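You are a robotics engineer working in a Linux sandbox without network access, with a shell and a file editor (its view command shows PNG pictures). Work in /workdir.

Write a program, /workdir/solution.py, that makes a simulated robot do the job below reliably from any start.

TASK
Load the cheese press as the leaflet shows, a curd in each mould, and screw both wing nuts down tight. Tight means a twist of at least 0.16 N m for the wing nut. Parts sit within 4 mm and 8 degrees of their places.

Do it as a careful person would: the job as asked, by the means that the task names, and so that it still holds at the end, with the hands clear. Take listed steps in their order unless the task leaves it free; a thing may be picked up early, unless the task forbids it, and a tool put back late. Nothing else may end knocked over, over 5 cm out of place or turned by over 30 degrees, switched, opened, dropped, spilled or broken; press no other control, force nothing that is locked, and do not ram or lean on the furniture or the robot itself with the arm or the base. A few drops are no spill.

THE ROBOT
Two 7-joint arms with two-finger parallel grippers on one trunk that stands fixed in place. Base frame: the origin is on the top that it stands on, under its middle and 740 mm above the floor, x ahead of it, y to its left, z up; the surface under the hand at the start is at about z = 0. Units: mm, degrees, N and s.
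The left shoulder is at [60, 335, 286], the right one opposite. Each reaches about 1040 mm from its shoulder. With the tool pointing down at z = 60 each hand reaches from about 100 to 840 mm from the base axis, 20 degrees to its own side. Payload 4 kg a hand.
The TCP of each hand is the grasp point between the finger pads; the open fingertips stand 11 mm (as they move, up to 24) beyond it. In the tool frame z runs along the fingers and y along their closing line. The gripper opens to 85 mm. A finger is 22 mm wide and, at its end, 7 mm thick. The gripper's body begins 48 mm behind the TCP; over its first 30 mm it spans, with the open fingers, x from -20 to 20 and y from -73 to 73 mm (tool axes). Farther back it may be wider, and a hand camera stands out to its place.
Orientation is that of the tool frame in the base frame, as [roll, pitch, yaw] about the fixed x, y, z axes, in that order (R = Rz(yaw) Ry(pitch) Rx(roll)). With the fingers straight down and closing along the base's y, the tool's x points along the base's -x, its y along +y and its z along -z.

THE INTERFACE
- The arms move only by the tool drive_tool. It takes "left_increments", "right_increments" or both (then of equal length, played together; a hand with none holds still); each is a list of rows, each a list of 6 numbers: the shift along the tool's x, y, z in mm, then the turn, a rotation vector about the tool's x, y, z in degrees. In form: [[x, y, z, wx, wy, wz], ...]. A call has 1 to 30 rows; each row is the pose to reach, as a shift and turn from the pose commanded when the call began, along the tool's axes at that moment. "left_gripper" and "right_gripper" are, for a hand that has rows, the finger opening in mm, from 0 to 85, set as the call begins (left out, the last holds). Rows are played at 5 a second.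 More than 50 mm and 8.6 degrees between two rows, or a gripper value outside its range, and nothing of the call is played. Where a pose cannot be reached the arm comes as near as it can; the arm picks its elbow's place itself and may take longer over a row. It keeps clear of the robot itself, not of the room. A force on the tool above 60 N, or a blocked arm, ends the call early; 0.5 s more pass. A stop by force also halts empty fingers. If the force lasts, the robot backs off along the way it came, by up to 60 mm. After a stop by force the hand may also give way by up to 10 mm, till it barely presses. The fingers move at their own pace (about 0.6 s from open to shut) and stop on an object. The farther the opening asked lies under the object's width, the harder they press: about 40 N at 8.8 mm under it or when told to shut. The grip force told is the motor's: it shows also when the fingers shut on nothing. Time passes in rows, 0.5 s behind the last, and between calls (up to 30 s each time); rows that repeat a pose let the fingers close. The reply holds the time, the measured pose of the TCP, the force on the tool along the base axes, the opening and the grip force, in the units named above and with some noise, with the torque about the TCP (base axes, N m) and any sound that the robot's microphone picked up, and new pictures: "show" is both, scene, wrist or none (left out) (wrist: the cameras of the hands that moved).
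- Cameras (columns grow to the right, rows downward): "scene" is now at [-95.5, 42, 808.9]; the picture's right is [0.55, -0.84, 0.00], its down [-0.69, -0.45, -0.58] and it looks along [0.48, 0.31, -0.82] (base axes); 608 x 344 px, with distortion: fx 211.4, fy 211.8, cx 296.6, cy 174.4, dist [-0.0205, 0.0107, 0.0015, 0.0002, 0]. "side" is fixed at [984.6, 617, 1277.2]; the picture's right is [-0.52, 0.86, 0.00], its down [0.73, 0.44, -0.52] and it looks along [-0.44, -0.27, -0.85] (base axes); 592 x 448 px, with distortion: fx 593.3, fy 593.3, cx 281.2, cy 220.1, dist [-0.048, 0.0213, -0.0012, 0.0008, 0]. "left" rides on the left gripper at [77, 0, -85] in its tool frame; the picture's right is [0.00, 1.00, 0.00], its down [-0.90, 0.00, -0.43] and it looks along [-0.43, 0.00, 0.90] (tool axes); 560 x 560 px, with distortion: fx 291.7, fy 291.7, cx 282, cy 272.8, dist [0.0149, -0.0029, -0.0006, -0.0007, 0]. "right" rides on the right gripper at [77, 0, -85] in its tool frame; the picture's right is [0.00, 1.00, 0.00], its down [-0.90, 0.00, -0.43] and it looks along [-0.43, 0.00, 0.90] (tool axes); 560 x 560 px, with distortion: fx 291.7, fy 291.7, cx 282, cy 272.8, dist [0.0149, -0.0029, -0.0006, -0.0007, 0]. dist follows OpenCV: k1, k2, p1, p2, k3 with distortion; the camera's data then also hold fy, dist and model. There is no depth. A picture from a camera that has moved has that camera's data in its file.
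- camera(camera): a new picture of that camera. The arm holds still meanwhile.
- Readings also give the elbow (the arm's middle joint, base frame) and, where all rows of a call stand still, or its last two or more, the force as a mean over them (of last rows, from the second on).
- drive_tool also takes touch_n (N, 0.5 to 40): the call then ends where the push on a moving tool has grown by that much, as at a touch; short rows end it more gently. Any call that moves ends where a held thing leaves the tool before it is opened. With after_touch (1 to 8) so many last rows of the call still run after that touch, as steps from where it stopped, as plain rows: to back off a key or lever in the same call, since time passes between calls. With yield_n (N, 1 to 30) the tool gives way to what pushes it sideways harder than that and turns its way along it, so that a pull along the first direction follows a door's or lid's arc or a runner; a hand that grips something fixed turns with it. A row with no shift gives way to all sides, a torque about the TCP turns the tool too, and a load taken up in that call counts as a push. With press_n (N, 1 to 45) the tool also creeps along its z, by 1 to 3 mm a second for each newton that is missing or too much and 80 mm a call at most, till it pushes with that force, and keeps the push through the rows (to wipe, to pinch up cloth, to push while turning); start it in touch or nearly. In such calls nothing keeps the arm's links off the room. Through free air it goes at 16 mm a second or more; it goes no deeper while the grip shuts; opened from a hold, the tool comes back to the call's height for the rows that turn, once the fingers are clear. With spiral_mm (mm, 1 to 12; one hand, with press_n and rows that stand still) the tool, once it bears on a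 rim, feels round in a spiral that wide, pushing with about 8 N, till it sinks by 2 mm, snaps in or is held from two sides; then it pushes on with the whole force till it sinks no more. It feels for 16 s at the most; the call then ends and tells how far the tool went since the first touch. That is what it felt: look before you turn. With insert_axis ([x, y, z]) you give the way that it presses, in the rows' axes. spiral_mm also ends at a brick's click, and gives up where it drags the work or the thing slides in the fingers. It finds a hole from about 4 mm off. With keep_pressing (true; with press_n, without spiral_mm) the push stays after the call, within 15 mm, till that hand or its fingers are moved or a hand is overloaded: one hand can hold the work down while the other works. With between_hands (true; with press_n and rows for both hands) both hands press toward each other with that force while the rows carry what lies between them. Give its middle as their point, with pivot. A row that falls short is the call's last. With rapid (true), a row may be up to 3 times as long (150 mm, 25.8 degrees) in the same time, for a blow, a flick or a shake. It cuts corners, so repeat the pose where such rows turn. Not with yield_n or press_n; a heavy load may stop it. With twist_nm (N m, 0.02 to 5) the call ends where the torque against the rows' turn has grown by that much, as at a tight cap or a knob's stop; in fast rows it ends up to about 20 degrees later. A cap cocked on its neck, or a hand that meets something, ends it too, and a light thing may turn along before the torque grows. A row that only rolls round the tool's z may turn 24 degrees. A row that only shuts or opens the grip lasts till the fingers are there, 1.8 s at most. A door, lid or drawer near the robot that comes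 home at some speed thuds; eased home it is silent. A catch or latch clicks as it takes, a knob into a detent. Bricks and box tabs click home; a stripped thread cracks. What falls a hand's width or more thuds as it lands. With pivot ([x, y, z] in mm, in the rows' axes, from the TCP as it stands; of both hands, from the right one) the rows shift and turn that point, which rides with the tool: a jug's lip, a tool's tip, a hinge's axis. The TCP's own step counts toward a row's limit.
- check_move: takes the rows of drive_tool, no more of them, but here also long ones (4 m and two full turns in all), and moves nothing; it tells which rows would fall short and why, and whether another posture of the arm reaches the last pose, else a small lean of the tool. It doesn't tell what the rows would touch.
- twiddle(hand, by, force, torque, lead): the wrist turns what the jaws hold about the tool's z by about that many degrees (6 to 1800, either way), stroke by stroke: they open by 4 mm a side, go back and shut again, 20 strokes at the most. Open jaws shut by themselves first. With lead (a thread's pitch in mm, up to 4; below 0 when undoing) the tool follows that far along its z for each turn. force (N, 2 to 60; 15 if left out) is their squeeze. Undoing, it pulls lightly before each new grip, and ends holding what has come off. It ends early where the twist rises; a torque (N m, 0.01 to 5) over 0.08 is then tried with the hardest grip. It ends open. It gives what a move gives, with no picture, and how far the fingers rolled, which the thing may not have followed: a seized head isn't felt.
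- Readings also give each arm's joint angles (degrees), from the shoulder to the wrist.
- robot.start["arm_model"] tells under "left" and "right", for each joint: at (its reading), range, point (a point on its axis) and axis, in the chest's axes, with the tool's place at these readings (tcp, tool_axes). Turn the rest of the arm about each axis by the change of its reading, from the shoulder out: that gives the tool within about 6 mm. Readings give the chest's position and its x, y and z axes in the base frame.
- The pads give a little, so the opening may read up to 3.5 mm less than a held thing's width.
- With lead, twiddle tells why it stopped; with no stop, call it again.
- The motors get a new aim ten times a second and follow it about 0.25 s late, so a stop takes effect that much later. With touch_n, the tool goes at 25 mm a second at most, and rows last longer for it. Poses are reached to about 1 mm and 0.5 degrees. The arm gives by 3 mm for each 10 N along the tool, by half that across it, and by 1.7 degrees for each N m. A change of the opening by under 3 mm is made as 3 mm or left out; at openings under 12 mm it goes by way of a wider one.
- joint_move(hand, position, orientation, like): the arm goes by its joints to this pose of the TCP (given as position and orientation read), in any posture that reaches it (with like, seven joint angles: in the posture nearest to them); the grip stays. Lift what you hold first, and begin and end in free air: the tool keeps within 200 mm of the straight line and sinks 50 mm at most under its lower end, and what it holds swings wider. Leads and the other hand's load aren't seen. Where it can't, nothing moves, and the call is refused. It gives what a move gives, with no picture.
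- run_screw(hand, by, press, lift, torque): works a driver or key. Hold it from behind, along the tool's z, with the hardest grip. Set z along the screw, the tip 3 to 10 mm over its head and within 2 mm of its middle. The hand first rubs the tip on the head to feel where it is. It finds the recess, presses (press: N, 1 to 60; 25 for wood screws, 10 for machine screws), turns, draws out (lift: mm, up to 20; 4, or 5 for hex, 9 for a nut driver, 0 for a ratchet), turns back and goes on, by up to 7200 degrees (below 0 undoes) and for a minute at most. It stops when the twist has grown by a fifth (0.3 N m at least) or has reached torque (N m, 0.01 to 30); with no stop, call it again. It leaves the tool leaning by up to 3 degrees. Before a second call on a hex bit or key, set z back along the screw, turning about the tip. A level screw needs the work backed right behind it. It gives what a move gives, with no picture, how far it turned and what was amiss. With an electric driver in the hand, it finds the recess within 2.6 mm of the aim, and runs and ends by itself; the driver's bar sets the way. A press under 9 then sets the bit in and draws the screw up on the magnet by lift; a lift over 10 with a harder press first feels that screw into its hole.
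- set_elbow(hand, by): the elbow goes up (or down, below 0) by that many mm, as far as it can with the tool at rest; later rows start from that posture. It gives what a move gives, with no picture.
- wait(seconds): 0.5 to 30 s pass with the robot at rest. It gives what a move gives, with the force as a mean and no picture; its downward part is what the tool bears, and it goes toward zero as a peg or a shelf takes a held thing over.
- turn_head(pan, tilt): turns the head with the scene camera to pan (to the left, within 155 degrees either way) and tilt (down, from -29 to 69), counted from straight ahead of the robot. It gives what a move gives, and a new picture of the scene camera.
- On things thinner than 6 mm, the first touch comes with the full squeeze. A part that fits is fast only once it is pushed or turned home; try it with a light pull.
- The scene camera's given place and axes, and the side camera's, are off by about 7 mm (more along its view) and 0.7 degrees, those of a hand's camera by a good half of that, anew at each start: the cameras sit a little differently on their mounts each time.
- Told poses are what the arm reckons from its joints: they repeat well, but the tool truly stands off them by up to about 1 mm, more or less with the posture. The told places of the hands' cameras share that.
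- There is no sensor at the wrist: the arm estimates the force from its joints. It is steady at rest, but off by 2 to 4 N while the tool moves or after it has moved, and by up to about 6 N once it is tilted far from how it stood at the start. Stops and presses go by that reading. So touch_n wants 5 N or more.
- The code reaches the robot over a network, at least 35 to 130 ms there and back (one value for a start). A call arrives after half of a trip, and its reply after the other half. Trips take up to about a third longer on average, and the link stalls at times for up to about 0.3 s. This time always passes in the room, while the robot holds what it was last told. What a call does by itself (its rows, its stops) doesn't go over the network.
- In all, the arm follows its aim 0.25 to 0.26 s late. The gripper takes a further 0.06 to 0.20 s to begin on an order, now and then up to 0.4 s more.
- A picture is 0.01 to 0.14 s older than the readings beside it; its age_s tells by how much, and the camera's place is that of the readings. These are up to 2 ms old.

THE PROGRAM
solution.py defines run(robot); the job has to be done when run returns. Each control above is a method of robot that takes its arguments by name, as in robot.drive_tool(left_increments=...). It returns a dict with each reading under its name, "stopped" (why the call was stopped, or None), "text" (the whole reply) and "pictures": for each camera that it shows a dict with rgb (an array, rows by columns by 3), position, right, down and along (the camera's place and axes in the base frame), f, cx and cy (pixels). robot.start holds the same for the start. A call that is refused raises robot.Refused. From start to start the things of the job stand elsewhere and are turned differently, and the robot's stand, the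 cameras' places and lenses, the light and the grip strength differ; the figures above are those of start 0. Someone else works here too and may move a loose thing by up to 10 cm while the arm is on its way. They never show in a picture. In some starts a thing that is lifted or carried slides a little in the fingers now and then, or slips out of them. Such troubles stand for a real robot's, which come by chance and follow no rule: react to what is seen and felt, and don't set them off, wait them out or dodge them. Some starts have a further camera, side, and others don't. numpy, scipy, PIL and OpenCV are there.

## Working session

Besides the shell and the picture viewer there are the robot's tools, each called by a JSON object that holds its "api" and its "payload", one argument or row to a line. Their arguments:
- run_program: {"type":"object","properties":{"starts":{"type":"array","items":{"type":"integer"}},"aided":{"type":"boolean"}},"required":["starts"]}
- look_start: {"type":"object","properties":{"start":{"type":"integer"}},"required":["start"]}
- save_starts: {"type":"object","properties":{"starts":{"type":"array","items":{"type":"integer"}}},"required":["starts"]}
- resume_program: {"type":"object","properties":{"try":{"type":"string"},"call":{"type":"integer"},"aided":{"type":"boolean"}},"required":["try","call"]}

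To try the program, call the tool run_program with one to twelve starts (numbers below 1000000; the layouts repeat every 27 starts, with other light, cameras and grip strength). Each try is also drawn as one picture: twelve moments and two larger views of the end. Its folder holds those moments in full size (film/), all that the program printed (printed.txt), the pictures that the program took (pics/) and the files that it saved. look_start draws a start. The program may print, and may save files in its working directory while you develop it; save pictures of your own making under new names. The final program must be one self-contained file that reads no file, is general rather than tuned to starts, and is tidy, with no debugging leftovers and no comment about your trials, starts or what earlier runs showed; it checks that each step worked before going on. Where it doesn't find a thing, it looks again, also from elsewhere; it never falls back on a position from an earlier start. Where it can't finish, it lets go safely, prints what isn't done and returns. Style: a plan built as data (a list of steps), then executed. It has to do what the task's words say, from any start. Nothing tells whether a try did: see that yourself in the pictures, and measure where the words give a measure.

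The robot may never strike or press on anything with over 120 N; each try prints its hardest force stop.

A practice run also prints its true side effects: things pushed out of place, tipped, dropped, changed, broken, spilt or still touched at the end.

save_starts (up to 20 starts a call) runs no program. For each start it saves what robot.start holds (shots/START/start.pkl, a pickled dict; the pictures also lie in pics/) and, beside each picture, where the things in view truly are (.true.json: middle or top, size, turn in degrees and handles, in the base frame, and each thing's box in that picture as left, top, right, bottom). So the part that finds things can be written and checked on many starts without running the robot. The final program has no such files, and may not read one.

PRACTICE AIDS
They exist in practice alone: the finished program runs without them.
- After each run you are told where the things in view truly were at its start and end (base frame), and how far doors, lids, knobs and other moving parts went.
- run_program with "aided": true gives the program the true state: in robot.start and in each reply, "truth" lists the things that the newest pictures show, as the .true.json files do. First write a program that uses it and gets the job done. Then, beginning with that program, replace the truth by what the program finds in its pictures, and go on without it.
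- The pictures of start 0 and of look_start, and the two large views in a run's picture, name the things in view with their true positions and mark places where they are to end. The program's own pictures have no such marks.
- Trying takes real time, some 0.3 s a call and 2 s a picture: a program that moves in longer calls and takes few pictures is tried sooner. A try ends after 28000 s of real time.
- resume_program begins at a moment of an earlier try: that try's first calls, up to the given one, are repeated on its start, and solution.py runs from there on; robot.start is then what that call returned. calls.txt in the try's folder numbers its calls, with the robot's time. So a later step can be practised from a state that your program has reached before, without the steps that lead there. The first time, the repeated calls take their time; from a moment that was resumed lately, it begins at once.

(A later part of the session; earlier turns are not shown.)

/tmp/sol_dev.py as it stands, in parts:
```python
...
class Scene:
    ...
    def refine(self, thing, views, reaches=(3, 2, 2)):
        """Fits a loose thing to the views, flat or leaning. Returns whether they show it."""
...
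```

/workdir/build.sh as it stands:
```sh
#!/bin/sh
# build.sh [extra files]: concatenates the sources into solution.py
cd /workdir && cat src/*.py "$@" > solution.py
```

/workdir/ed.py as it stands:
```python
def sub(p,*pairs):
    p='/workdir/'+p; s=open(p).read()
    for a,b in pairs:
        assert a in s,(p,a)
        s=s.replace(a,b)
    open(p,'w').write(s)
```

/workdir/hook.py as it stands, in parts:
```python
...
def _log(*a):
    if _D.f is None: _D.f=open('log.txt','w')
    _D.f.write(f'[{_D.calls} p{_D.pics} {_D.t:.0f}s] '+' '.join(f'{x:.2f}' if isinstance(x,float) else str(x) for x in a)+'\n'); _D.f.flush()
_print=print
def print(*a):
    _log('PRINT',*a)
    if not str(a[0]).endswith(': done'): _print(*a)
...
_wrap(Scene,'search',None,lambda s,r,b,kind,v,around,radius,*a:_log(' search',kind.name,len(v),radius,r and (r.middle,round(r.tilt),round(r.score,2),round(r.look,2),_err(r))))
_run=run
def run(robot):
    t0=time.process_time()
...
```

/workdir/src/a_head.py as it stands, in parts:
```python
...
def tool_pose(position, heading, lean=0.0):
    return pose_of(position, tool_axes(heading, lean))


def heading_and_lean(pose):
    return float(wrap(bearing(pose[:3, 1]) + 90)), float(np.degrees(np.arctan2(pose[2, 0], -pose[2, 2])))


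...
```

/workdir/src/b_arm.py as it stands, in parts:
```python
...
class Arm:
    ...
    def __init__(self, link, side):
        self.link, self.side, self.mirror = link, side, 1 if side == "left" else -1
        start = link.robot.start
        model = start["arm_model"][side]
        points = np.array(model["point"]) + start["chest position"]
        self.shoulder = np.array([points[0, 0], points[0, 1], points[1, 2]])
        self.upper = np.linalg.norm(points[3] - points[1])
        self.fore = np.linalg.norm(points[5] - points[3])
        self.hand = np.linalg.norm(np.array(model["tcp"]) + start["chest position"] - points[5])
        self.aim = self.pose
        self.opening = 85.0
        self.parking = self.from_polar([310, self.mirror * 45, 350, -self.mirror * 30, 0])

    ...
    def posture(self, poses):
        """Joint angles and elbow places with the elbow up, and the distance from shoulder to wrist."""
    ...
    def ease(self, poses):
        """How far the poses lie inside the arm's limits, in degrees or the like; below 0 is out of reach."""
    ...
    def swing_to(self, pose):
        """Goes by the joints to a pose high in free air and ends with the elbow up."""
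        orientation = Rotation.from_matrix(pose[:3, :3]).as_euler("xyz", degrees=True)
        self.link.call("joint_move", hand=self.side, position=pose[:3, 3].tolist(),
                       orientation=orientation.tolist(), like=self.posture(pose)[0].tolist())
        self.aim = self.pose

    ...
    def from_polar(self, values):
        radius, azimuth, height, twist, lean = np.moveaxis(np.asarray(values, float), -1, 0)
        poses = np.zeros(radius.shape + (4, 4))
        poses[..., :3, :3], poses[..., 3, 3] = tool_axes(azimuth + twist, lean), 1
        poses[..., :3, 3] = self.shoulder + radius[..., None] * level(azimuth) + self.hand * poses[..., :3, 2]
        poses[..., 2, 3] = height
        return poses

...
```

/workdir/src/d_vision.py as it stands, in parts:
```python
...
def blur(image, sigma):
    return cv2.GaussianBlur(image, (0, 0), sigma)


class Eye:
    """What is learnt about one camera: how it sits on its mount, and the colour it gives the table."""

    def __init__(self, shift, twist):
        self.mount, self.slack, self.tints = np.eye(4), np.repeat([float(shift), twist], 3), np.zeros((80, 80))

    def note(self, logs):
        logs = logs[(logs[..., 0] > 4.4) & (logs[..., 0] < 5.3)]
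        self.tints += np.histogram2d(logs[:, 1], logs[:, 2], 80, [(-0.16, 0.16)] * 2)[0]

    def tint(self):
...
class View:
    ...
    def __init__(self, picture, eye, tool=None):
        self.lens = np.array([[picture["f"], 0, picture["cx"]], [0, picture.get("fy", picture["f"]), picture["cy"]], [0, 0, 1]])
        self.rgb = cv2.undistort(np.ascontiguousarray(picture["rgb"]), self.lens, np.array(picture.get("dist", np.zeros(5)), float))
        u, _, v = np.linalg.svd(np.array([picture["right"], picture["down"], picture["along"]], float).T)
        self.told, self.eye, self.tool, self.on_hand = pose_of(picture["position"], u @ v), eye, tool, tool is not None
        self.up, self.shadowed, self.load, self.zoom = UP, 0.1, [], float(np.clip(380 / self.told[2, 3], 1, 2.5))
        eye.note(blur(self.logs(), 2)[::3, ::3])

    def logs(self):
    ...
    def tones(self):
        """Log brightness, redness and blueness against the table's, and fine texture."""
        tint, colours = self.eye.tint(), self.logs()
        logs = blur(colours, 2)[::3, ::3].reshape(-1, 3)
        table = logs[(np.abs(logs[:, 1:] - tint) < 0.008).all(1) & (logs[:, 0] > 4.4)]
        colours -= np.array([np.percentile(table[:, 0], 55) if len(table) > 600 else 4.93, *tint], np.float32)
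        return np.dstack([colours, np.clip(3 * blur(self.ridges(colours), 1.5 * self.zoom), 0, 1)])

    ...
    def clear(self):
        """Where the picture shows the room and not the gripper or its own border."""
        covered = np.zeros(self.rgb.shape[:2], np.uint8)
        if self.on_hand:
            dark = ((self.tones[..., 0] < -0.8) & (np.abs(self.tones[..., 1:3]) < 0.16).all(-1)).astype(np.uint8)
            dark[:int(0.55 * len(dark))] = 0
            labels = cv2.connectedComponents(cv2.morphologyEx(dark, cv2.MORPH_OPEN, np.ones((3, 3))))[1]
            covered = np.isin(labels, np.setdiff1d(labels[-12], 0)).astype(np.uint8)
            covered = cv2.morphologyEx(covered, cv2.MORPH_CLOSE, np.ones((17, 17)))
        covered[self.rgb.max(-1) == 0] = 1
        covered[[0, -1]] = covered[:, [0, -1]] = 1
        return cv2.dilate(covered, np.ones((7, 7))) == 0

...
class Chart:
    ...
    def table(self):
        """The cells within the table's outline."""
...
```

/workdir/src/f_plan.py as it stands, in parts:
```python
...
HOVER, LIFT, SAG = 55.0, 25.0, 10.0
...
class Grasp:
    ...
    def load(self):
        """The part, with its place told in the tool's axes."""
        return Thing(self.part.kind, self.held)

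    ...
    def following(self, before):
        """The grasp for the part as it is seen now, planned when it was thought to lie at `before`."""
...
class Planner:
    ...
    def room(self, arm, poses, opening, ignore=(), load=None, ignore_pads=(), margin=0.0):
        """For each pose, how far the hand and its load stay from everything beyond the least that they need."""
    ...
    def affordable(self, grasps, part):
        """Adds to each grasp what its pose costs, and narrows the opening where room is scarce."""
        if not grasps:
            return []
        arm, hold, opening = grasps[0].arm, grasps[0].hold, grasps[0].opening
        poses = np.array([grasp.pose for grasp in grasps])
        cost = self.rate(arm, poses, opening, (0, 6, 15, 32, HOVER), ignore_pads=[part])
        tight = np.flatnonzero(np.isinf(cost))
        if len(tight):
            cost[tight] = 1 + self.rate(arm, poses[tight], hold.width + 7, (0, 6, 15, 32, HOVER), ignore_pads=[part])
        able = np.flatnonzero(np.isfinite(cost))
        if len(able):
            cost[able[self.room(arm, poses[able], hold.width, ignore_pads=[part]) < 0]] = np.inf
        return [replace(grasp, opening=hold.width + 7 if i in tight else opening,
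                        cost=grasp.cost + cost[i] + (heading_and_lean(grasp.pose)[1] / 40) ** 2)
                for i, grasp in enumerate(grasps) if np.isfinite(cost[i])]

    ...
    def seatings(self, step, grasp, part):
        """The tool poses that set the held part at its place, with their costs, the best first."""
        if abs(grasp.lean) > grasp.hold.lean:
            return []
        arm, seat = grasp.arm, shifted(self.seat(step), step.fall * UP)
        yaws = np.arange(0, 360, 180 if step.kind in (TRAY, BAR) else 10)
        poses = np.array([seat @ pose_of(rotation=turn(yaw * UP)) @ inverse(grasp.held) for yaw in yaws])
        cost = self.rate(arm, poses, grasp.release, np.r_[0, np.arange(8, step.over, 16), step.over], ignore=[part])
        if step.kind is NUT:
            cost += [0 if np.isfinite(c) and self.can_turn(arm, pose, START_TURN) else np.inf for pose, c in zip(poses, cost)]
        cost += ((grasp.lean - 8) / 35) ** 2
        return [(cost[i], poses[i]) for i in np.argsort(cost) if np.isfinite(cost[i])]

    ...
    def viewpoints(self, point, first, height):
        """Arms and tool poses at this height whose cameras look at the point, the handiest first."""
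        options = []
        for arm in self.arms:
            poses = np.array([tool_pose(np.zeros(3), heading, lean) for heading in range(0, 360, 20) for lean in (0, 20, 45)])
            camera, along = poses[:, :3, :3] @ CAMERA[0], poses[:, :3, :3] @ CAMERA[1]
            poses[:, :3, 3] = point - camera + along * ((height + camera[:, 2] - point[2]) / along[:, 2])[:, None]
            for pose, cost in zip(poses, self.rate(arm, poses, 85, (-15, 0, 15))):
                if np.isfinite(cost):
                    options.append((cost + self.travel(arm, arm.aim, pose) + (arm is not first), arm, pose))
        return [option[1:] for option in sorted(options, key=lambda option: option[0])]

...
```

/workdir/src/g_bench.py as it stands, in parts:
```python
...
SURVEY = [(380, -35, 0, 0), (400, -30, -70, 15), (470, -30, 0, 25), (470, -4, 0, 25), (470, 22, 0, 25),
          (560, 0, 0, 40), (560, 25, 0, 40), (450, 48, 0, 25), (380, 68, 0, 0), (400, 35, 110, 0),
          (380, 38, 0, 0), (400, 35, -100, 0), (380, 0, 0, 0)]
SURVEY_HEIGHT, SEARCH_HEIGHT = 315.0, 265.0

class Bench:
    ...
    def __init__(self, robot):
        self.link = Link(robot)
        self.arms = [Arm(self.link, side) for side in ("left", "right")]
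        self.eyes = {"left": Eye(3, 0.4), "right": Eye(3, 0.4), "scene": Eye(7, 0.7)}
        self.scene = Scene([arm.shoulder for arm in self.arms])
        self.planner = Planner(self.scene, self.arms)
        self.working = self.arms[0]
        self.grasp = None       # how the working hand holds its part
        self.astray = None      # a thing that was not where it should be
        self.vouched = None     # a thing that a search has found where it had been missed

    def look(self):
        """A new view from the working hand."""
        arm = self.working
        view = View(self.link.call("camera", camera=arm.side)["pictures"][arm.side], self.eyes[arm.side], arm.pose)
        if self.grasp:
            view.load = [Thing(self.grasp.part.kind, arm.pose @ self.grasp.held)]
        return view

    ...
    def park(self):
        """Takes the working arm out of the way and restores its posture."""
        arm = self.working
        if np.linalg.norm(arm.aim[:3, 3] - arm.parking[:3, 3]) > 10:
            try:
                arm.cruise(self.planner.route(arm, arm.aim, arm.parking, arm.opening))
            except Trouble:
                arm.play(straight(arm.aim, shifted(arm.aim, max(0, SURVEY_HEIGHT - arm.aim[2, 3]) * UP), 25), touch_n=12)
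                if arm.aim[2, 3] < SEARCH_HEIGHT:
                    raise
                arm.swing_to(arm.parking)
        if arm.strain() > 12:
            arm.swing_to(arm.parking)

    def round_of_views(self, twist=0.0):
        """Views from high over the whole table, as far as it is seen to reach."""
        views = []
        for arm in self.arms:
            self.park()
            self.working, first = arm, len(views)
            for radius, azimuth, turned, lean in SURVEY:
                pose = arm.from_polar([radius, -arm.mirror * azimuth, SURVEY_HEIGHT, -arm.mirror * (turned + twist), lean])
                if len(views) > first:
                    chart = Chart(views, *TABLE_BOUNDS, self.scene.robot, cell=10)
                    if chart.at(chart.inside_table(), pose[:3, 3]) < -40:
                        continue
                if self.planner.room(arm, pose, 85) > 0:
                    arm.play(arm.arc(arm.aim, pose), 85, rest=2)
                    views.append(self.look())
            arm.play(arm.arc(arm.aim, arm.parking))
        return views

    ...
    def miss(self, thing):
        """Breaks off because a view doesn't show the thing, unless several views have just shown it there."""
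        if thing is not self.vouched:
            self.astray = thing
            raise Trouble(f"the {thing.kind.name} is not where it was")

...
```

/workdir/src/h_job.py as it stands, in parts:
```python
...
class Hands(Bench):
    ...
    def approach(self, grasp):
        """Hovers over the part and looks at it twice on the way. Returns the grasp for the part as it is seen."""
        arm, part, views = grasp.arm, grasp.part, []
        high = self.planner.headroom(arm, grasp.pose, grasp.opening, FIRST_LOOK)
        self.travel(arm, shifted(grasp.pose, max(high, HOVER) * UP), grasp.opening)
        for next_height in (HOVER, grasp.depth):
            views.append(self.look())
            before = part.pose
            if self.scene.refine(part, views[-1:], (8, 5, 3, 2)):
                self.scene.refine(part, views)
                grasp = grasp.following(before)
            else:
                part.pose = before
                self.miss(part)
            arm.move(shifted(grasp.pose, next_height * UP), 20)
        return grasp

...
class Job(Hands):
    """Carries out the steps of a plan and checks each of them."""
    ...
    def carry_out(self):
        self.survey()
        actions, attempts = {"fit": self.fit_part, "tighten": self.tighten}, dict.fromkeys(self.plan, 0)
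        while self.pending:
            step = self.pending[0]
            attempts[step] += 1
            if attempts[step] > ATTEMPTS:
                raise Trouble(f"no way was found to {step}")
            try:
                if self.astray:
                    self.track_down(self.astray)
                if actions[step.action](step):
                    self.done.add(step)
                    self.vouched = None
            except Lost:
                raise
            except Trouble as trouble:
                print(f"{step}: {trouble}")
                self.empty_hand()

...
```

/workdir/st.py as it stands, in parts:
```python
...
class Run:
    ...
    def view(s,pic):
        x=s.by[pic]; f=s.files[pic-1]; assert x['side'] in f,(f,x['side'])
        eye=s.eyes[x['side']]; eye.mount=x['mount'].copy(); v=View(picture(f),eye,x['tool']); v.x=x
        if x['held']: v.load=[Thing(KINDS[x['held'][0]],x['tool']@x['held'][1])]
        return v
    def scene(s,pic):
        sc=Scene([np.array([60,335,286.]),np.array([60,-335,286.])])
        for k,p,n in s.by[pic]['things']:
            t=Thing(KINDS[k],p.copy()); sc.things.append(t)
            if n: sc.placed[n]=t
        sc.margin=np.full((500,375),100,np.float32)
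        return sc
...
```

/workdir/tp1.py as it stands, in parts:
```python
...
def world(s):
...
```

View /workdir/v/a.png

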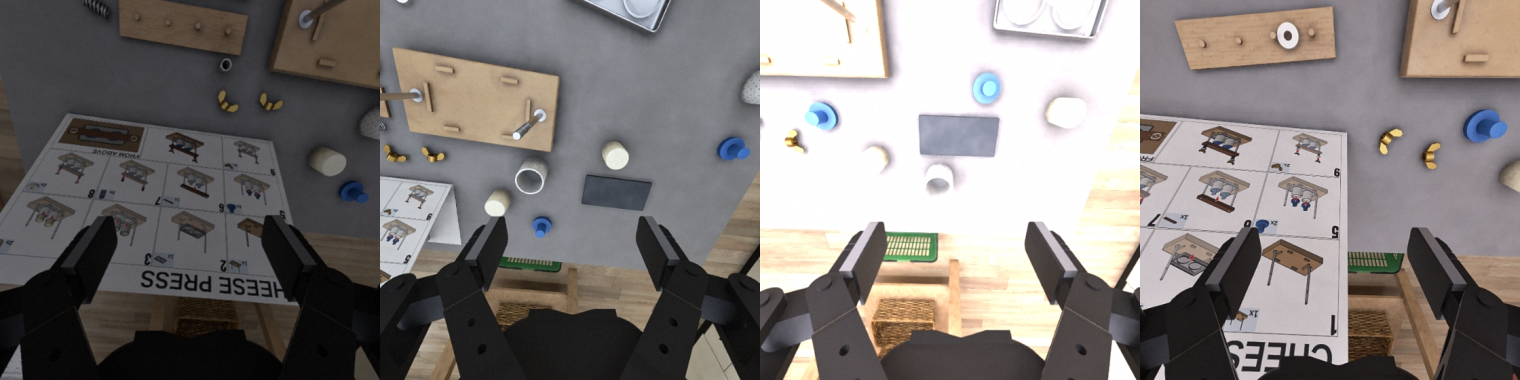

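```bash
cd /workdir && python3 - <<'EOF'
from ed import sub
sub('src/d_vision.py',
('''        self.mount, self.slack, self.tints = np.eye(4), np.repeat([float(shift), twist], 3), np.zeros((80, 80))

    def note(self, logs):
        logs = logs[(logs[..., 0] > 4.4) & (logs[..., 0] < 5.3)]
        self.tints += np.histogram2d(logs[:, 1], logs[:, 2], 80, [(-0.16, 0.16)] * 2)[0]
''','''        self.mount, self.slack = np.eye(4), np.repeat([float(shift), twist], 3)
        self.tints, self.exposures = np.zeros((80, 80)), []

    def note(self, logs):
        self.exposures.append(np.median(logs[:len(logs) // 2, :, 0]))
        logs = logs[self.lit(logs) & (logs[..., 0] < 5.3)]
        self.tints += np.histogram2d(logs[:, 1], logs[:, 2], 80, [(-0.16, 0.16)] * 2)[0]

    def exposure(self):
        return np.median(self.exposures)

    def lit(self, logs):
        return logs[..., 0] > min(4.4, self.exposure() - 0.4)
'''),
('''        table = logs[(np.abs(logs[:, 1:] - tint) < 0.008).all(1) & (logs[:, 0] > 4.4)]
        colours -= np.array([np.percentile(table[:, 0], 55) if len(table) > 600 else 4.93, *tint], np.float32)
''','''        table = logs[(np.abs(logs[:, 1:] - tint) < 0.008).all(1) & self.eye.lit(logs), 0]
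        colours -= np.array([np.percentile(table, 55) if len(table) > 600 else self.eye.exposure(), *tint], np.float32)
'''),
('''        eye.note(blur(self.logs(), 2)[::3, ::3])
''','''        self.dazzled = bool((self.rgb[:len(self.rgb) // 2].max(-1) > 250).mean() > 0.6)
        eye.note(blur(self.logs(), 2)[::3, ::3])
'''),
('''        covered[self.rgb.max(-1) == 0] = 1''','''        covered[(self.rgb.max(-1) == 0) | self.dazzled] = 1'''))
EOF
python3 - <<'EOF'
import glob,cv2,numpy as np
for r in sorted(glob.glob('/workdir/runs/032*')+glob.glob('/workdir/runs/024*')):
    o=[]
    for c in('left','right'):
        v=[]
        for f in glob.glob(f'{r}/pics/*_{c}.png'):
            im=cv2.imread(f)[:280:3,::3]; v.append(((im.max(-1)>250).mean(),np.median(np.log(im+4.).mean(-1))))
        v=np.array(v); o.append(f'{c} sat {v[:,0].max():.2f} exp {np.percentile(v[:,1],[0,50,100]).round(2)}')
    print(r[-11:],*o)
EOF
```

```text
024_start44 left sat 0.12 exp [4.92 5.09 5.25] right sat 0.09 exp [4.82 4.94 5.09]
024_start45 left sat 0.00 exp [4.57 4.71 4.82] right sat 0.00 exp [4.52 4.77 4.88]
024_start46 left sat 0.05 exp [4.94 5.03 5.11] right sat 0.01 exp [4.91 5.03 5.12]
024_start47 left sat 0.14 exp [4.86 5.04 5.16] right sat 0.01 exp [4.8 4.9 5. ]
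024_start48 left sat 0.11 exp [4.76 4.89 5.04] right sat 0.01 exp [4.81 4.93 5.04]
024_start51 left sat 0.03 exp [4.76 4.9  5.  ] right sat 0.00 exp [4.64 4.83 5.08]
024_start53 left sat 0.03 exp [4.88 5.01 5.19] right sat 0.17 exp [4.75 5.12 5.28]
024_start60 left sat 0.90 exp [5.55 5.55 5.55] right sat 0.00 exp [4.99 4.99 4.99]
032_start68 left sat 0.00 exp [4.68 4.9  4.98] right sat 0.00 exp [4.49 4.84 4.96]
032_start69 left sat 0.00 exp [4.82 4.98 5.08] right sat 0.12 exp [4.91 5.08 5.17]
032_start70 left sat 0.00 exp [4.76 4.93 5.08] right sat 0.00 exp [4.84 4.97 5.1 ]
032_start73 left sat 0.03 exp [4.72 4.92 5.01] right sat 0.00 exp [4.64 4.74 4.82]
032_start76 left sat 0.04 exp [4.84 4.94 5.07] right sat 0.00 exp [4.62 4.79 4.93]
032_start77 left sat 0.00 exp [4.63 4.8  4.91] right sat 0.00 exp [4.72 4.84 4.95]
032_start79 left sat 0.02 exp [4.85 5.02 5.17] right sat 0.00 exp [4.75 4.91 5.07]
032_start87 left sat 0.01 exp [4.75 4.89 5.01] right sat 0.00 exp [4.71 4.86 4.97]
```

```bash
cd /workdir && python3 - <<'EOF'
from ed import sub
sub('src/d_vision.py',
('''        logs = logs[self.lit(logs) & (logs[..., 0] < 5.3)]''','''        logs = logs[self.lit(logs) & (logs[..., 0] < max(5.3, self.exposure() + 0.15))]'''),
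('''    def lit(self, logs):''','''    def dazzled(self):
        """Whether the camera shows the table as pure white, so that nothing can be told from it."""
        return self.exposure() > 5.48

    def lit(self, logs):'''),
('''        self.dazzled = bool((self.rgb[:len(self.rgb) // 2].max(-1) > 250).mean() > 0.6)
''',''),
('| self.dazzled] = 1','| self.eye.dazzled()] = 1'))
sub('src/b_arm.py',('''        self.aim = self.pose
        self.opening = 85.0
''','''        self.aim, self.opening, self.blind = self.pose, 85.0, False
'''))
sub('src/f_plan.py',
('''        cost += ((grasp.lean - 8) / 35) ** 2
''','''        cost += ((grasp.lean - 8) / 35) ** 2 + 7 * arm.blind
'''),
('''        options = []
        for arm in self.arms:
            poses = np.array([tool_pose(np.zeros(3), heading, lean) for heading in range(0, 360, 20)''','''        options = []
        for arm in (arm for arm in self.arms if not arm.blind):
            poses = np.array([tool_pose(np.zeros(3), heading, lean) for heading in range(0, 360, 20)'''),
('''cost=grasp.cost + cost[i] + (heading_and_lean(grasp.pose)[1] / 40) ** 2)''','''cost=grasp.cost + cost[i] + (heading_and_lean(grasp.pose)[1] / 40) ** 2 + 2 * arm.blind)'''))
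sub('src/g_bench.py',
('''        if self.grasp:
            view.load =''','''        arm.blind = view.eye.dazzled()
        if self.grasp:
            view.load ='''),
('''SURVEY_HEIGHT, SEARCH_HEIGHT''','''# Further views, far across, for an arm that has to look for both.
ACROSS = [(600, 45, 0, 20), (600, 50, -45, 45), (600, 66, 0, 45), (600, 66, -50, 20), (600, 66, 50, 20)]
SURVEY_HEIGHT, SEARCH_HEIGHT'''),
('''        views = []
        for arm in self.arms:
            self.park()
            self.working, first = arm, len(views)
            for radius, azimuth, turned, lean in SURVEY:''','''        views, arms = [], [arm for arm in self.arms if not arm.blind]
        for arm in arms:
            self.park()
            self.working, first = arm, len(views)
            for radius, azimuth, turned, lean in SURVEY if len(arms) > 1 else SURVEY[:7] + ACROSS + SURVEY[7:]:'''),
('''            arm.swing_to(arm.parking)
        views = [View''','''            arm.swing_to(arm.parking)
            self.working = arm
            self.look()
        views = [View'''))
sub('src/h_job.py',
('''        for next_height in (HOVER, grasp.depth):
            views.append(self.look())
            before = part.pose
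            if self.scene.refine(part, views[-1:], (8, 5, 3, 2)):
                self.scene.refine(part, views)
                grasp = grasp.following(before)
            else:
                part.pose = before
                self.miss(part)
''','''        for next_height in (HOVER, grasp.depth):
            views.append(self.look())
            before = part.pose
            if self.scene.refine(part, views[-1:], (8, 5, 3, 2)):
                self.scene.refine(part, views)
                grasp = grasp.following(before)
            else:
                part.pose = before
                self.miss(part)
'''))
sub('src/g_bench.py',('''        if thing is not self.vouched:''','''        if thing is not self.vouched and not self.working.blind:'''))
EOF
python3 - <<'EOF'
import pickle
s=pickle.load(open('/workdir/shots/1000/start.pkl','rb')); print(s['pictures'].keys(), s['pictures']['left'].keys())
from tp1 import *
sc,arms,pl=world(6); sc.things=[]
for a in arms:
    for r,az,t,l in ACROSS:
        p=a.from_polar([r,-a.mirror*az,315,-a.mirror*t,l]); print(a.side,p[:3,3],a.ease(p).round(),pl.room(a,p,85).round(),a.posture(p)[0].round())
EOF
```

```text
dict_keys(['scene', 'right', 'left', 'side']) dict_keys(['position', 'right', 'down', 'along', 'f', 'cx', 'cy', 'fy', 'dist', 'model', 'age_s', 'rgb'])
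left [ 559.02 -169.12  315.  ] 25.0 18.0 [45. 43.  0. 45.  0. 72.  0.]
left [ 663.59 -148.7   315.  ] 40.0 18.0 [ 50.  44.   0.  57.  40.  52. -62.]
left [ 392.96 -418.06  315.  ] 27.0 18.0 [66. 44.  0. 57.  0. 35. -0.]
left [ 405.7 -247.3  315. ] 25.0 18.0 [ 66.  43.   0.  45.  15.  79. -51.]
left [ 257.54 -313.27  315.  ] 25.0 18.0 [ 66.  43.   0.  45. -15.  79.  51.]
right [559.02 169.12 315.  ] 25.0 18.0 [45. 43.  0. 45.  0. 72.  0.]
right [663.59 148.7  315.  ] 40.0 18.0 [ 50.  44.   0.  57.  40.  52. -62.]
right [392.96 418.06 315.  ] 27.0 18.0 [66. 44.  0. 57. -0. 35.  0.]
right [405.7  247.31 315.  ] 25.0 18.0 [ 66.  43.   0.  45.  15.  79. -51.]
right [257.54 313.27 315.  ] 25.0 18.0 [ 66.  43.   0.  45. -15.  79.  51.]
```

```bash
cd /workdir && python3 - <<'EOF'
from ed import sub
sub('src/d_vision.py',
('''    def dazzled(self):
        """Whether the camera shows the table as pure white, so that nothing can be told from it."""
        return self.exposure() > 5.48

''',''),
('def __init__(self, shift, twist):','def __init__(self, shift, twist, blind=False):'),
('self.tints, self.exposures = np.zeros((80, 80)), []','self.tints, self.exposures, self.blind = np.zeros((80, 80)), [], blind'),
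('| self.eye.dazzled()] = 1','| self.eye.blind] = 1'))
sub('src/b_arm.py',('''        self.aim, self.opening, self.blind = self.pose, 85.0, False
''','''        self.aim, self.opening = self.pose, 85.0
        self.blind = np.percentile(start["pictures"][side]["rgb"], 72) > 248      # its camera's picture is washed out
'''))
sub('src/g_bench.py',
('''        arm.blind = view.eye.dazzled()
''',''),
('''            self.working = arm
            self.look()
''',''),
('''{"left": Eye(3, 0.4), "right": Eye(3, 0.4), "scene": Eye(7, 0.7)}''','''{"scene": Eye(7, 0.7), **{arm.side: Eye(3, 0.4, arm.blind) for arm in self.arms}}'''))
import glob,cv2,numpy as np
v=sorted((np.percentile(cv2.imread(f),72),f) for f in glob.glob('shots/*/pics/000_[lr]*.png')+glob.glob('runs/*/pics/000_[lr]*.png'))
print(v[-4:])
EOF
cat resume.py | head -30; timeout 570 python3 sv.py 024_start44 024_start53 032_start73 032_start68
```

```text
[(np.float64(192.0), 'shots/1/pics/000_right.png'), (np.float64(193.0), 'shots/24/pics/000_right.png'), (np.float64(207.0), 'shots/15/pics/000_right.png'), (np.float64(255.0), 'runs/024_start60/pics/000_left.png')]

def _restore(job,run,pic):
    import json,glob
    St=pickle.load(open(f'/workdir/runs/{run}/states.pkl','rb')); x=[s for s in St if s['pic']==pic][0]; K={k.name:k for k in _N.values()}
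    files=[f for f in sorted(glob.glob(f'/workdir/runs/{run}/pics/*.png'),key=lambda f:int(f.split('/')[-1].split('_')[0])) if not f.split('/')[-1].startswith('000')]
    V=[]
    for s in St:
        if s['pic']<=pic: job.eyes[s['side']].mount=s['mount']
        if 'survey' in s['by']:
            f=files[s['pic']-1]; d=json.load(open(f.replace('.png','.json'))); d['rgb']=cv2.imread(f)[...,::-1]; V.append(View(d,job.eyes[s['side']],s['tool']))
    for s in St:
        if 'survey' not in s['by']: job.eyes[s['side']].mount=s['mount']
    sc=job.scene; sc.margin=Chart(V,*TABLE_BOUNDS,sc.robot,4).inside_table()
    P={}
    for k,p,n in x['things']:
        t=Thing(K[k],p.copy()); sc.things.append(t)
        if n: P[n]=t
    sc.placed={n:P[n] for n in ['base']+[s.name for s in PLAN] if n in P}
    job.done={s for s in PLAN if s.name in P and (s.action=='fit' or P[s.name].pose[2,3]<211)}
    job.working=[a for a in job.arms if a.side==x['side']][0]; a=job.working; a.opening=a.width
    if x['held']:
        k=K[x['held'][0]]; job.grasp=Grasp(a,Thing(k,a.pose@x['held'][1]),a.pose,x['held'][1],UPRIGHT_HOLDS[k],60); a.opening=UPRIGHT_HOLDS[k].shut
_linit=Link.__init__
def _li(self,robot):
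    if 'arm_model' not in robot.start: robot.start['arm_model']=pickle.load(open('/workdir/shots/0/start.pkl','rb'))['arm_model']
    _linit(self,robot)
Link.__init__=_li
024_start44 23 17s  leaflet e2 s0.76 l0.37
024_start53 19 20s  leaflet e0 s0.73 l0.33
032_start68 17 21s  leaflet e3 s0.60 l0.43
032_start73 17 18s  leaflet e1 s0.77 l0.49
```

```bash
cd /workdir && python3 - <<'EOF'
from ed import sub
sub('src/b_arm.py',('72) > 248      #','72) > 228      #'))
sub('src/h_job.py',('''    except Trouble as trouble:
        print(f"Stopped''','''    except Exception as trouble:
        print(f"Stopped'''))
sub('hook.py',('''_run=run
''','''_co=Job.carry_out
def _co2(s):
    try: _co(s)
    except Trouble: raise
    except Exception: _log(traceback.format_exc()); _print(traceback.format_exc()[-600:]); raise
Job.carry_out=_co2
_run=run
'''))
EOF
./build.sh hook.py && python3 -c "import solution"
```

```text
(no output)
```

{"api": "run_program", "payload": {
  "starts": [60,1000,81,84,85,88,89,90],
  "aided": true
}}

```text
start 60: the program ran to its end; ended at 202 s after 94 calls; force stops 0; side effects: none; picture: runs/033_start60/film.png
truly, at the start (base frame, mm): cheese press base middle [318.0, -13.0, 109.0], turned -91.0 degrees; whey tray middle [282.0, 394.0, 10.0], turned -95.0 degrees; pressing bar middle [150.0, -352.0, 10.0], turned 89.0 degrees; cheese mould middle [584.0, 213.0, 35.0], turned 169.0 degrees; fresh curd middle [540.0, 79.0, 27.0], turned -25.0 degrees; cheese follower middle [406.0, 304.0, 22.0], turned -34.0 degrees; coil spring middle [218.0, -466.0, 20.0], turned 77.0 degrees; thick washer middle [340.0, -311.0, 12.0], turned 174.0 degrees; cheese mould middle [200.0, 188.0, 35.0], turned 10.0 degrees; fresh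 curd middle [446.0, 448.0, 27.0], turned 3.0 degrees; cheese follower middle [457.0, -10.0, 22.0], turned 33.0 degrees; coil spring middle [156.0, -169.0, 20.0], turned 113.0 degrees; thick washer middle [224.0, -183.0, 4.0], turned 159.0 degrees; wing nut middle [507.0, -81.0, 10.0], turned -177.0 degrees; wing nut middle [479.0, -158.0, 10.0], turned 145.0 degrees; leaflet middle [546.0, -445.0, 133.0], turned -95.0 degrees
truly, at the end (base frame, mm): cheese press base middle [318.0, -13.0, 109.0], turned -91.0 degrees; whey tray middle [282.0, 394.0, 10.0], turned -95.0 degrees; pressing bar middle [150.0, -352.0, 10.0], turned 89.0 degrees; cheese mould middle [584.0, 213.0, 35.0], turned 169.0 degrees; fresh curd middle [540.0, 79.0, 27.0], turned -25.0 degrees; cheese follower middle [406.0, 304.0, 22.0], turned -34.0 degrees; coil spring middle [218.0, -466.0, 20.0], turned 77.0 degrees; thick washer middle [340.0, -311.0, 12.0], turned 174.0 degrees; cheese mould middle [200.0, 188.0, 35.0], turned 10.0 degrees; fresh curd middle [446.0, 448.0, 27.0], turned 3.0 degrees; cheese follower middle [457.0, -10.0, 22.0], turned 33.0 degrees; coil spring middle [156.0, -169.0, 20.0], turned 113.0 degrees; thick washer middle [224.0, -183.0, 4.0], turned 159.0 degrees; wing nut middle [507.0, -81.0, 10.0], turned -177.0 degrees; wing nut middle [479.0, -158.0, 10.0], turned 145.0 degrees; leaflet middle [546.0, -445.0, 133.0], turned -95.0 degrees
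Stopped: the whey tray was not found. Not done: fit the tray, fit the first mould, fit the second mould, fit the first curd, fit the second curd, fit the first follower, fit the second follower, fit the bar, fit the first spring, fit the second spring, fit the first washer, fit the second washer, fit the first wing nut, tighten the first wing nut, fit the second wing nut, tighten the second wing nut.

start 1000: the program ran to its end; ended at 1186 s after 731 calls; force stops 0; side effects: cheese curd broken; picture: runs/033_start1000/film.png
truly, at the start (base frame, mm): cheese press base middle [315.0, -86.0, 109.0], turned -99.0 degrees; whey tray middle [134.0, 163.0, 10.0], turned -109.0 degrees; pressing bar middle [226.0, -404.0, 10.0], turned -99.0 degrees; cheese mould middle [285.0, 444.0, 35.0], turned 37.0 degrees; fresh curd middle [413.0, 177.0, 27.0], turned -156.0 degrees; cheese follower middle [406.0, 434.0, 22.0], turned -20.0 degrees; coil spring middle [358.0, -315.0, 20.0], turned -120.0 degrees; thick washer middle [148.0, -190.0, 4.0], turned -13.0 degrees; cheese mould middle [456.0, -1.0, 35.0], turned 14.0 degrees; fresh curd middle [531.0, -89.0, 27.0], turned 27.0 degrees; cheese follower middle [613.0, 6.0, 22.0], turned 99.0 degrees; coil spring middle [276.0, -525.0, 9.0], turned -29.0 degrees; thick washer middle [162.0, -258.0, 4.0], turned 14.0 degrees; wing nut middle [419.0, -305.0, 10.0], turned -133.0 degrees; wing nut middle [419.0, -221.0, 10.0], turned -111.0 degrees; leaflet middle [562.0, -422.0, 133.0], turned -98.0 degrees
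truly, at the end (base frame, mm): cheese press base middle [315.0, -86.0, 109.0], turned -99.0 degrees; whey tray middle [316.0, -85.0, 45.0], turned -98.0 degrees; pressing bar middle [316.0, -85.0, 151.0], turned -98.0 degrees; cheese mould middle [322.0, -45.0, 74.0], turned -44.0 degrees; fresh curd middle [322.0, -44.0, 70.0], turned -167.0 degrees; cheese follower middle [322.0, -45.0, 119.0], turned -62.0 degrees; coil spring middle [299.0, -196.0, 181.0], turned -117.0 degrees; thick washer middle [299.0, -197.0, 205.0], turned -1.0 degrees; cheese mould middle [310.0, -124.0, 74.0], turned -5.0 degrees; fresh curd middle [310.0, -124.0, 70.0], turned 47.0 degrees; cheese follower middle [310.0, -124.0, 119.0], turned 105.0 degrees; coil spring middle [332.0, 26.0, 181.0], turned 114.0 degrees; thick washer middle [333.0, 25.0, 205.0], turned 52.0 degrees; wing nut middle [332.0, 25.0, 221.0], turned -56.0 degrees; wing nut middle [299.0, -196.0, 221.0], turned -85.0 degrees; peg board middle [300.0, -387.0, 12.0], turned -98.0 degrees
The press is loaded and both wing nuts are tight.

start 81: the program ran to its end; ended at 800 s after 485 calls; force stops 0; side effects: none; picture: runs/033_start81/film.png
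truly, at the start (base frame, mm): cheese press base middle [289.0, 248.0, 109.0], turned -82.0 degrees; whey tray middle [184.0, 608.0, 10.0], turned 105.0 degrees; pressing bar middle [280.0, -46.0, 10.0], turned -79.0 degrees; cheese mould middle [161.0, 226.0, 35.0], turned -164.0 degrees; fresh curd middle [296.0, 631.0, 27.0], turned -3.0 degrees; cheese follower middle [558.0, 432.0, 22.0], turned -135.0 degrees; coil spring middle [374.0, 78.0, 20.0], turned 10.0 degrees; thick washer middle [429.0, 92.0, 4.0], turned 111.0 degrees; cheese mould middle [371.0, 733.0, 35.0], turned 138.0 degrees; fresh curd middle [581.0, 591.0, 27.0], turned -85.0 degrees; cheese follower middle [447.0, 259.0, 22.0], turned 43.0 degrees; coil spring middle [381.0, 343.0, 20.0], turned -25.0 degrees; thick washer middle [120.0, 140.0, 4.0], turned 52.0 degrees; wing nut middle [108.0, 36.0, 10.0], turned -127.0 degrees; wing nut middle [374.0, -210.0, 10.0], turned 133.0 degrees; peg board middle [363.0, -59.0, 12.0], turned -81.0 degrees
truly, at the end (base frame, mm): cheese press base middle [289.0, 248.0, 109.0], turned -82.0 degrees; whey tray middle [150.0, -151.0, 10.0], turned -30.0 degrees; pressing bar middle [280.0, -46.0, 10.0], turned -79.0 degrees; cheese mould middle [161.0, 226.0, 35.0], turned -164.0 degrees; fresh curd middle [296.0, 631.0, 27.0], turned -3.0 degrees; cheese follower middle [558.0, 432.0, 22.0], turned -135.0 degrees; coil spring middle [374.0, 78.0, 20.0], turned 10.0 degrees; thick washer middle [429.0, 92.0, 4.0], turned 111.0 degrees; cheese mould middle [371.0, 733.0, 35.0], turned 138.0 degrees; fresh curd middle [581.0, 591.0, 27.0], turned -85.0 degrees; cheese follower middle [447.0, 259.0, 22.0], turned 43.0 degrees; coil spring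 middle [381.0, 343.0, 20.0], turned -25.0 degrees; thick washer middle [120.0, 140.0, 4.0], turned 52.0 degrees; wing nut middle [108.0, 36.0, 10.0], turned -127.0 degrees; wing nut middle [374.0, -210.0, 10.0], turned 133.0 degrees; slate board middle [408.0, 560.0, 4.0], turned -81.0 degrees
fit the tray: the left arm fell short by 6 mm
fit the tray: the left arm fell short by 18 mm
fit the tray: the left arm fell short by 7 mm
fit the tray: the left arm fell short by 7 mm
fit the tray: the left arm fell short by 7 mm
fit the tray: the left arm fell short by 19 mm
fit the tray: the left arm fell short by 7 mm
fit the tray: the left arm fell short by 7 mm
fit the tray: the left arm fell short by 6 mm
fit the tray: the left arm fell short by 17 mm
fit the tray: the left arm fell short by 7 mm
fit the tray: the left arm fell short by 16 mm
Stopped: no way was found to fit the tray. Not done: fit the tray, fit the first mould, fit the second mould, fit the first curd, fit the second curd, fit the first follower, fit the second follower, fit the bar, fit the first spring, fit the second spring, fit the first washer, fit the second washer, fit the first wing nut, tighten the first wing nut, fit the second wing nut, tighten the second wing nut.

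start 84: the program ran to its end; ended at 392 s after 229 calls; force stops 0; side effects: none; picture: runs/033_start84/film.png
truly, at the start (base frame, mm): cheese press base middle [318.0, 122.0, 109.0], turned 77.0 degrees; whey tray middle [281.0, 419.0, 10.0], turned -92.0 degrees; pressing bar middle [254.0, -272.0, 10.0], turned 85.0 degrees; cheese mould middle [322.0, 632.0, 35.0], turned -84.0 degrees; fresh curd middle [161.0, 350.0, 27.0], turned 154.0 degrees; cheese follower middle [514.0, 206.0, 22.0], turned 15.0 degrees; coil spring middle [120.0, -111.0, 20.0], turned -51.0 degrees; thick washer middle [57.0, -92.0, 4.0], turned 3.0 degrees; cheese mould middle [387.0, 482.0, 35.0], turned -109.0 degrees; fresh curd middle [591.0, 444.0, 27.0], turned -145.0 degrees; cheese follower middle [381.0, 367.0, 22.0], turned -68.0 degrees; coil spring middle [400.0, -290.0, 20.0], turned -137.0 degrees; thick washer middle [88.0, -7.0, 4.0], turned -122.0 degrees; wing nut middle [457.0, 119.0, 10.0], turned 62.0 degrees; wing nut middle [248.0, -72.0, 10.0], turned -101.0 degrees; slate board middle [486.0, 433.0, 4.0], turned -90.0 degrees
truly, at the end (base frame, mm): cheese press base middle [318.0, 122.0, 109.0], turned 77.0 degrees; whey tray middle [317.0, 122.0, 45.0], turned -102.0 degrees; pressing bar middle [254.0, -272.0, 10.0], turned 85.0 degrees; cheese mould middle [326.0, 161.0, 74.0], turned -55.0 degrees; fresh curd middle [161.0, 350.0, 27.0], turned 154.0 degrees; cheese follower middle [514.0, 206.0, 22.0], turned 15.0 degrees; coil spring middle [120.0, -111.0, 20.0], turned -51.0 degrees; thick washer middle [57.0, -92.0, 4.0], turned 3.0 degrees; cheese mould middle [309.0, 83.0, 74.0], turned -174.0 degrees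; fresh curd middle [308.0, 84.0, 70.0], turned 160.0 degrees; cheese follower middle [381.0, 367.0, 22.0], turned -68.0 degrees; coil spring middle [400.0, -290.0, 20.0], turned -137.0 degrees; thick washer middle [88.0, -7.0, 4.0], turned -122.0 degrees; wing nut middle [457.0, 119.0, 10.0], turned 62.0 degrees; wing nut middle [248.0, -72.0, 10.0], turned -101.0 degrees; slate board middle [486.0, 433.0, 4.0], turned -90.0 degrees
fit the second mould: stopped in row 11 (left hand): the held thing left the tool; the commanded pose is now the measured one
fit the second curd: there is no free way for the arm
fit the second curd: there is no free way for the arm
fit the second curd: there is no free way for the arm
fit the second curd: there is no free way for the arm
fit the second curd: there is no free way for the arm
fit the second curd: there is no free way for the arm
fit the second curd: there is no free way for the arm
fit the second curd: there is no free way for the arm
fit the second curd: there is no free way for the arm
fit the second curd: there is no free way for the arm
fit the second curd: there is no free way for the arm
fit the second curd: there is no free way for the arm
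Stopped: no way was found to fit the second curd. Not done: fit the second curd, fit the first follower, fit the second follower, fit the bar, fit the first spring, fit the second spring, fit the first washer, fit the second washer, fit the first wing nut, tighten the first wing nut, fit the second wing nut, tighten the second wing nut.

start 85: the program ran to its end; ended at 1176 s after 699 calls; force stops 0; side effects: none; picture: runs/033_start85/film.png
truly, at the start (base frame, mm): cheese press base middle [285.0, 55.0, 109.0], turned -101.0 degrees; whey tray middle [283.0, 457.0, 10.0], turned 81.0 degrees; pressing bar middle [31.0, -127.0, 10.0], turned 178.0 degrees; cheese mould middle [429.0, 431.0, 35.0], turned 39.0 degrees; fresh curd middle [466.0, 105.0, 27.0], turned -57.0 degrees; cheese follower middle [572.0, 59.0, 22.0], turned 172.0 degrees; coil spring middle [167.0, 58.0, 20.0], turned -8.0 degrees; thick washer middle [289.0, -423.0, 4.0], turned 92.0 degrees; cheese mould middle [370.0, 272.0, 35.0], turned -105.0 degrees; fresh curd middle [281.0, 308.0, 27.0], turned 42.0 degrees; cheese follower middle [432.0, -8.0, 22.0], turned 139.0 degrees; coil spring middle [292.0, -274.0, 20.0], turned 33.0 degrees; thick washer middle [250.0, -210.0, 8.0], turned -119.0 degrees; wing nut middle [367.0, -95.0, 10.0], turned -111.0 degrees; wing nut middle [329.0, -160.0, 10.0], turned 39.0 degrees; slate board middle [506.0, 308.0, 4.0], turned -103.0 degrees
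truly, at the end (base frame, mm): cheese press base middle [285.0, 55.0, 109.0], turned -101.0 degrees; whey tray middle [286.0, 54.0, 45.0], turned 79.0 degrees; pressing bar middle [286.0, 54.0, 151.0], turned -101.0 degrees; cheese mould middle [294.0, 94.0, 74.0], turned -22.0 degrees; fresh curd middle [277.0, 13.0, 70.0], turned -85.0 degrees; cheese follower middle [294.0, 94.0, 119.0], turned -161.0 degrees; coil spring middle [307.0, 165.0, 181.0], turned -32.0 degrees; thick washer middle [307.0, 165.0, 205.0], turned 112.0 degrees; cheese mould middle [278.0, 14.0, 74.0], turned -137.0 degrees; fresh curd middle [292.0, 93.0, 70.0], turned 30.0 degrees; cheese follower middle [278.0, 14.0, 119.0], turned 154.0 degrees; coil spring middle [264.0, -55.0, 181.0], turned 43.0 degrees; thick washer middle [264.0, -55.0, 205.0], turned -125.0 degrees; wing nut middle [306.0, 165.0, 221.0], turned -47.0 degrees; wing nut middle [264.0, -55.0, 221.0], turned -58.0 degrees; leaflet middle [479.0, -314.0, 133.0], turned -99.0 degrees
fit the second curd: the right arm fell short by 7 mm
The press is loaded and both wing nuts are tight.

start 88: the program ran to its end; ended at 1059 s after 674 calls; force stops 0; side effects: none; picture: runs/033_start88/film.png
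truly, at the start (base frame, mm): cheese press base middle [552.0, -160.0, 109.0], turned -164.0 degrees; whey tray middle [182.0, -161.0, 10.0], turned 64.0 degrees; pressing bar middle [804.0, -233.0, 10.0], turned 74.0 degrees; cheese mould middle [86.0, 144.0, 35.0], turned 148.0 degrees; fresh curd middle [377.0, 29.0, 27.0], turned 106.0 degrees; cheese follower middle [366.0, 276.0, 22.0], turned 116.0 degrees; coil spring middle [554.0, 119.0, 20.0], turned -32.0 degrees; thick washer middle [885.0, 83.0, 4.0], turned 2.0 degrees; cheese mould middle [219.0, 43.0, 35.0], turned -128.0 degrees; fresh curd middle [275.0, 330.0, 27.0], turned 164.0 degrees; cheese follower middle [472.0, 64.0, 22.0], turned 85.0 degrees; coil spring middle [521.0, 197.0, 20.0], turned 83.0 degrees; thick washer middle [619.0, 25.0, 4.0], turned -51.0 degrees; wing nut middle [771.0, 127.0, 10.0], turned -19.0 degrees; wing nut middle [781.0, 70.0, 10.0], turned 1.0 degrees; leaflet middle [789.0, 263.0, 133.0], turned -1.0 degrees
truly, at the end (base frame, mm): cheese press base middle [552.0, -160.0, 109.0], turned -164.0 degrees; whey tray middle [552.0, -160.0, 45.0], turned -164.0 degrees; pressing bar middle [550.0, -160.0, 151.0], turned 16.0 degrees; cheese mould middle [513.0, -171.0, 74.0], turned 118.0 degrees; fresh curd middle [591.0, -149.0, 70.0], turned 71.0 degrees; cheese follower middle [513.0, -171.0, 119.0], turned 72.0 degrees; coil spring middle [443.0, -190.0, 181.0], turned -51.0 degrees; thick washer middle [659.0, -130.0, 205.0], turned -11.0 degrees; cheese mould middle [590.0, -149.0, 74.0], turned -176.0 degrees; fresh curd middle [512.0, -172.0, 70.0], turned 111.0 degrees; cheese follower middle [590.0, -149.0, 119.0], turned 60.0 degrees; coil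 spring middle [659.0, -130.0, 181.0], turned 50.0 degrees; thick washer middle [444.0, -191.0, 205.0], turned -62.0 degrees; wing nut middle [444.0, -190.0, 221.0], turned 90.0 degrees; wing nut middle [776.0, 54.0, 10.0], turned -1.0 degrees
fit the tray: the whey tray is not where it was
fit the second wing nut: the fingers did not get hold of it
fit the second wing nut: the fingers did not get hold of it
fit the second wing nut: the fingers did not get hold of it
fit the second wing nut: there is no free way for the arm
fit the second wing nut: there is no free way for the arm
fit the second wing nut: there is no free way for the arm
fit the second wing nut: there is no free way for the arm
fit the second wing nut: there is no free way for the arm
fit the second wing nut: there is no free way for the arm
fit the second wing nut: there is no free way for the arm
fit the second wing nut: there is no free way for the arm
fit the second wing nut: there is no free way for the arm
Stopped: no way was found to fit the second wing nut. Not done: fit the second wing nut, tighten the second wing nut.

start 89: the program ran to its end; ended at 1233 s after 731 calls; force stops 0; side effects: none; picture: runs/033_start89/film.png
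truly, at the start (base frame, mm): cheese press base middle [292.0, 203.0, 109.0], turned -96.0 degrees; whey tray middle [220.0, 533.0, 10.0], turned 9.0 degrees; pressing bar middle [208.0, -101.0, 10.0], turned -90.0 degrees; cheese mould middle [624.0, 488.0, 35.0], turned 84.0 degrees; fresh curd middle [453.0, 273.0, 27.0], turned 155.0 degrees; cheese follower middle [575.0, 247.0, 22.0], turned 58.0 degrees; coil spring middle [340.0, -272.0, 20.0], turned 164.0 degrees; thick washer middle [401.0, -241.0, 4.0], turned -29.0 degrees; cheese mould middle [506.0, 673.0, 35.0], turned -72.0 degrees; fresh curd middle [429.0, 190.0, 27.0], turned -101.0 degrees; cheese follower middle [383.0, 417.0, 22.0], turned -85.0 degrees; coil spring middle [59.0, 92.0, 20.0], turned 49.0 degrees; thick washer middle [85.0, 202.0, 4.0], turned 114.0 degrees; wing nut middle [155.0, 177.0, 10.0], turned -59.0 degrees; wing nut middle [373.0, -158.0, 10.0], turned 121.0 degrees; slate board middle [496.0, 494.0, 4.0], turned -95.0 degrees
truly, at the end (base frame, mm): cheese press base middle [296.0, 204.0, 109.0], turned -97.0 degrees; whey tray middle [297.0, 204.0, 45.0], turned -98.0 degrees; pressing bar middle [296.0, 203.0, 151.0], turned -97.0 degrees; cheese mould middle [303.0, 243.0, 74.0], turned 52.0 degrees; fresh curd middle [293.0, 164.0, 70.0], turned 126.0 degrees; cheese follower middle [303.0, 243.0, 119.0], turned 45.0 degrees; coil spring middle [283.0, 92.0, 181.0], turned 178.0 degrees; thick washer middle [282.0, 93.0, 205.0], turned -22.0 degrees; cheese mould middle [292.0, 163.0, 74.0], turned -140.0 degrees; fresh curd middle [304.0, 242.0, 70.0], turned -91.0 degrees; cheese follower middle [292.0, 163.0, 119.0], turned -158.0 degrees; coil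 spring middle [310.0, 313.0, 181.0], turned -37.0 degrees; thick washer middle [310.0, 315.0, 205.0], turned 75.0 degrees; wing nut middle [310.0, 315.0, 221.0], turned 66.0 degrees; wing nut middle [282.0, 92.0, 221.0], turned 15.0 degrees; slate board middle [496.0, 494.0, 4.0], turned -95.0 degrees
fit the first mould: the mould is not where it was
The press is loaded and both wing nuts are tight.

start 90: the program ran to its end; ended at 1211 s after 723 calls; force stops 0; side effects: none; picture: runs/033_start90/film.png
truly, at the start (base frame, mm): cheese press base middle [261.0, -180.0, 109.0], turned -93.0 degrees; whey tray middle [214.0, 102.0, 10.0], turned 102.0 degrees; pressing bar middle [355.0, -496.0, 10.0], turned -78.0 degrees; cheese mould middle [173.0, 306.0, 35.0], turned 170.0 degrees; fresh curd middle [526.0, 261.0, 35.0], turned -170.0 degrees; cheese follower middle [532.0, 42.0, 22.0], turned -2.0 degrees; coil spring middle [413.0, -129.0, 20.0], turned -16.0 degrees; thick washer middle [609.0, -525.0, 4.0], turned -94.0 degrees; cheese mould middle [386.0, 207.0, 35.0], turned -108.0 degrees; fresh curd middle [323.0, 368.0, 27.0], turned -141.0 degrees; cheese follower middle [491.0, -62.0, 22.0], turned -76.0 degrees; coil spring middle [542.0, -597.0, 20.0], turned -157.0 degrees; thick washer middle [499.0, -535.0, 9.0], turned 95.0 degrees; wing nut middle [213.0, -426.0, 10.0], turned 144.0 degrees; wing nut middle [518.0, -291.0, 10.0], turned -141.0 degrees; slate board middle [505.0, 193.0, 4.0], turned -82.0 degrees
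truly, at the end (base frame, mm): cheese press base middle [263.0, -181.0, 109.0], turned -92.0 degrees; whey tray middle [263.0, -180.0, 45.0], turned 88.0 degrees; pressing bar middle [262.0, -180.0, 151.0], turned 88.0 degrees; cheese mould middle [265.0, -141.0, 74.0], turned 139.0 degrees; fresh curd middle [262.0, -222.0, 70.0], turned 126.0 degrees; cheese follower middle [265.0, -141.0, 119.0], turned 0.0 degrees; coil spring middle [260.0, -293.0, 181.0], turned -37.0 degrees; thick washer middle [259.0, -292.0, 205.0], turned -61.0 degrees; cheese mould middle [262.0, -221.0, 74.0], turned -151.0 degrees; fresh curd middle [265.0, -141.0, 70.0], turned 146.0 degrees; cheese follower middle [262.0, -221.0, 119.0], turned -104.0 degrees; coil spring middle [267.0, -69.0, 181.0], turned -79.0 degrees; thick washer middle [267.0, -68.0, 205.0], turned 162.0 degrees; wing nut middle [267.0, -69.0, 221.0], turned -49.0 degrees; wing nut middle [259.0, -293.0, 221.0], turned -99.0 degrees; peg board middle [446.0, -437.0, 12.0], turned -81.0 degrees
fit the second wing nut: the fingers did not get hold of it
The press is loaded and both wing nuts are tight.
```

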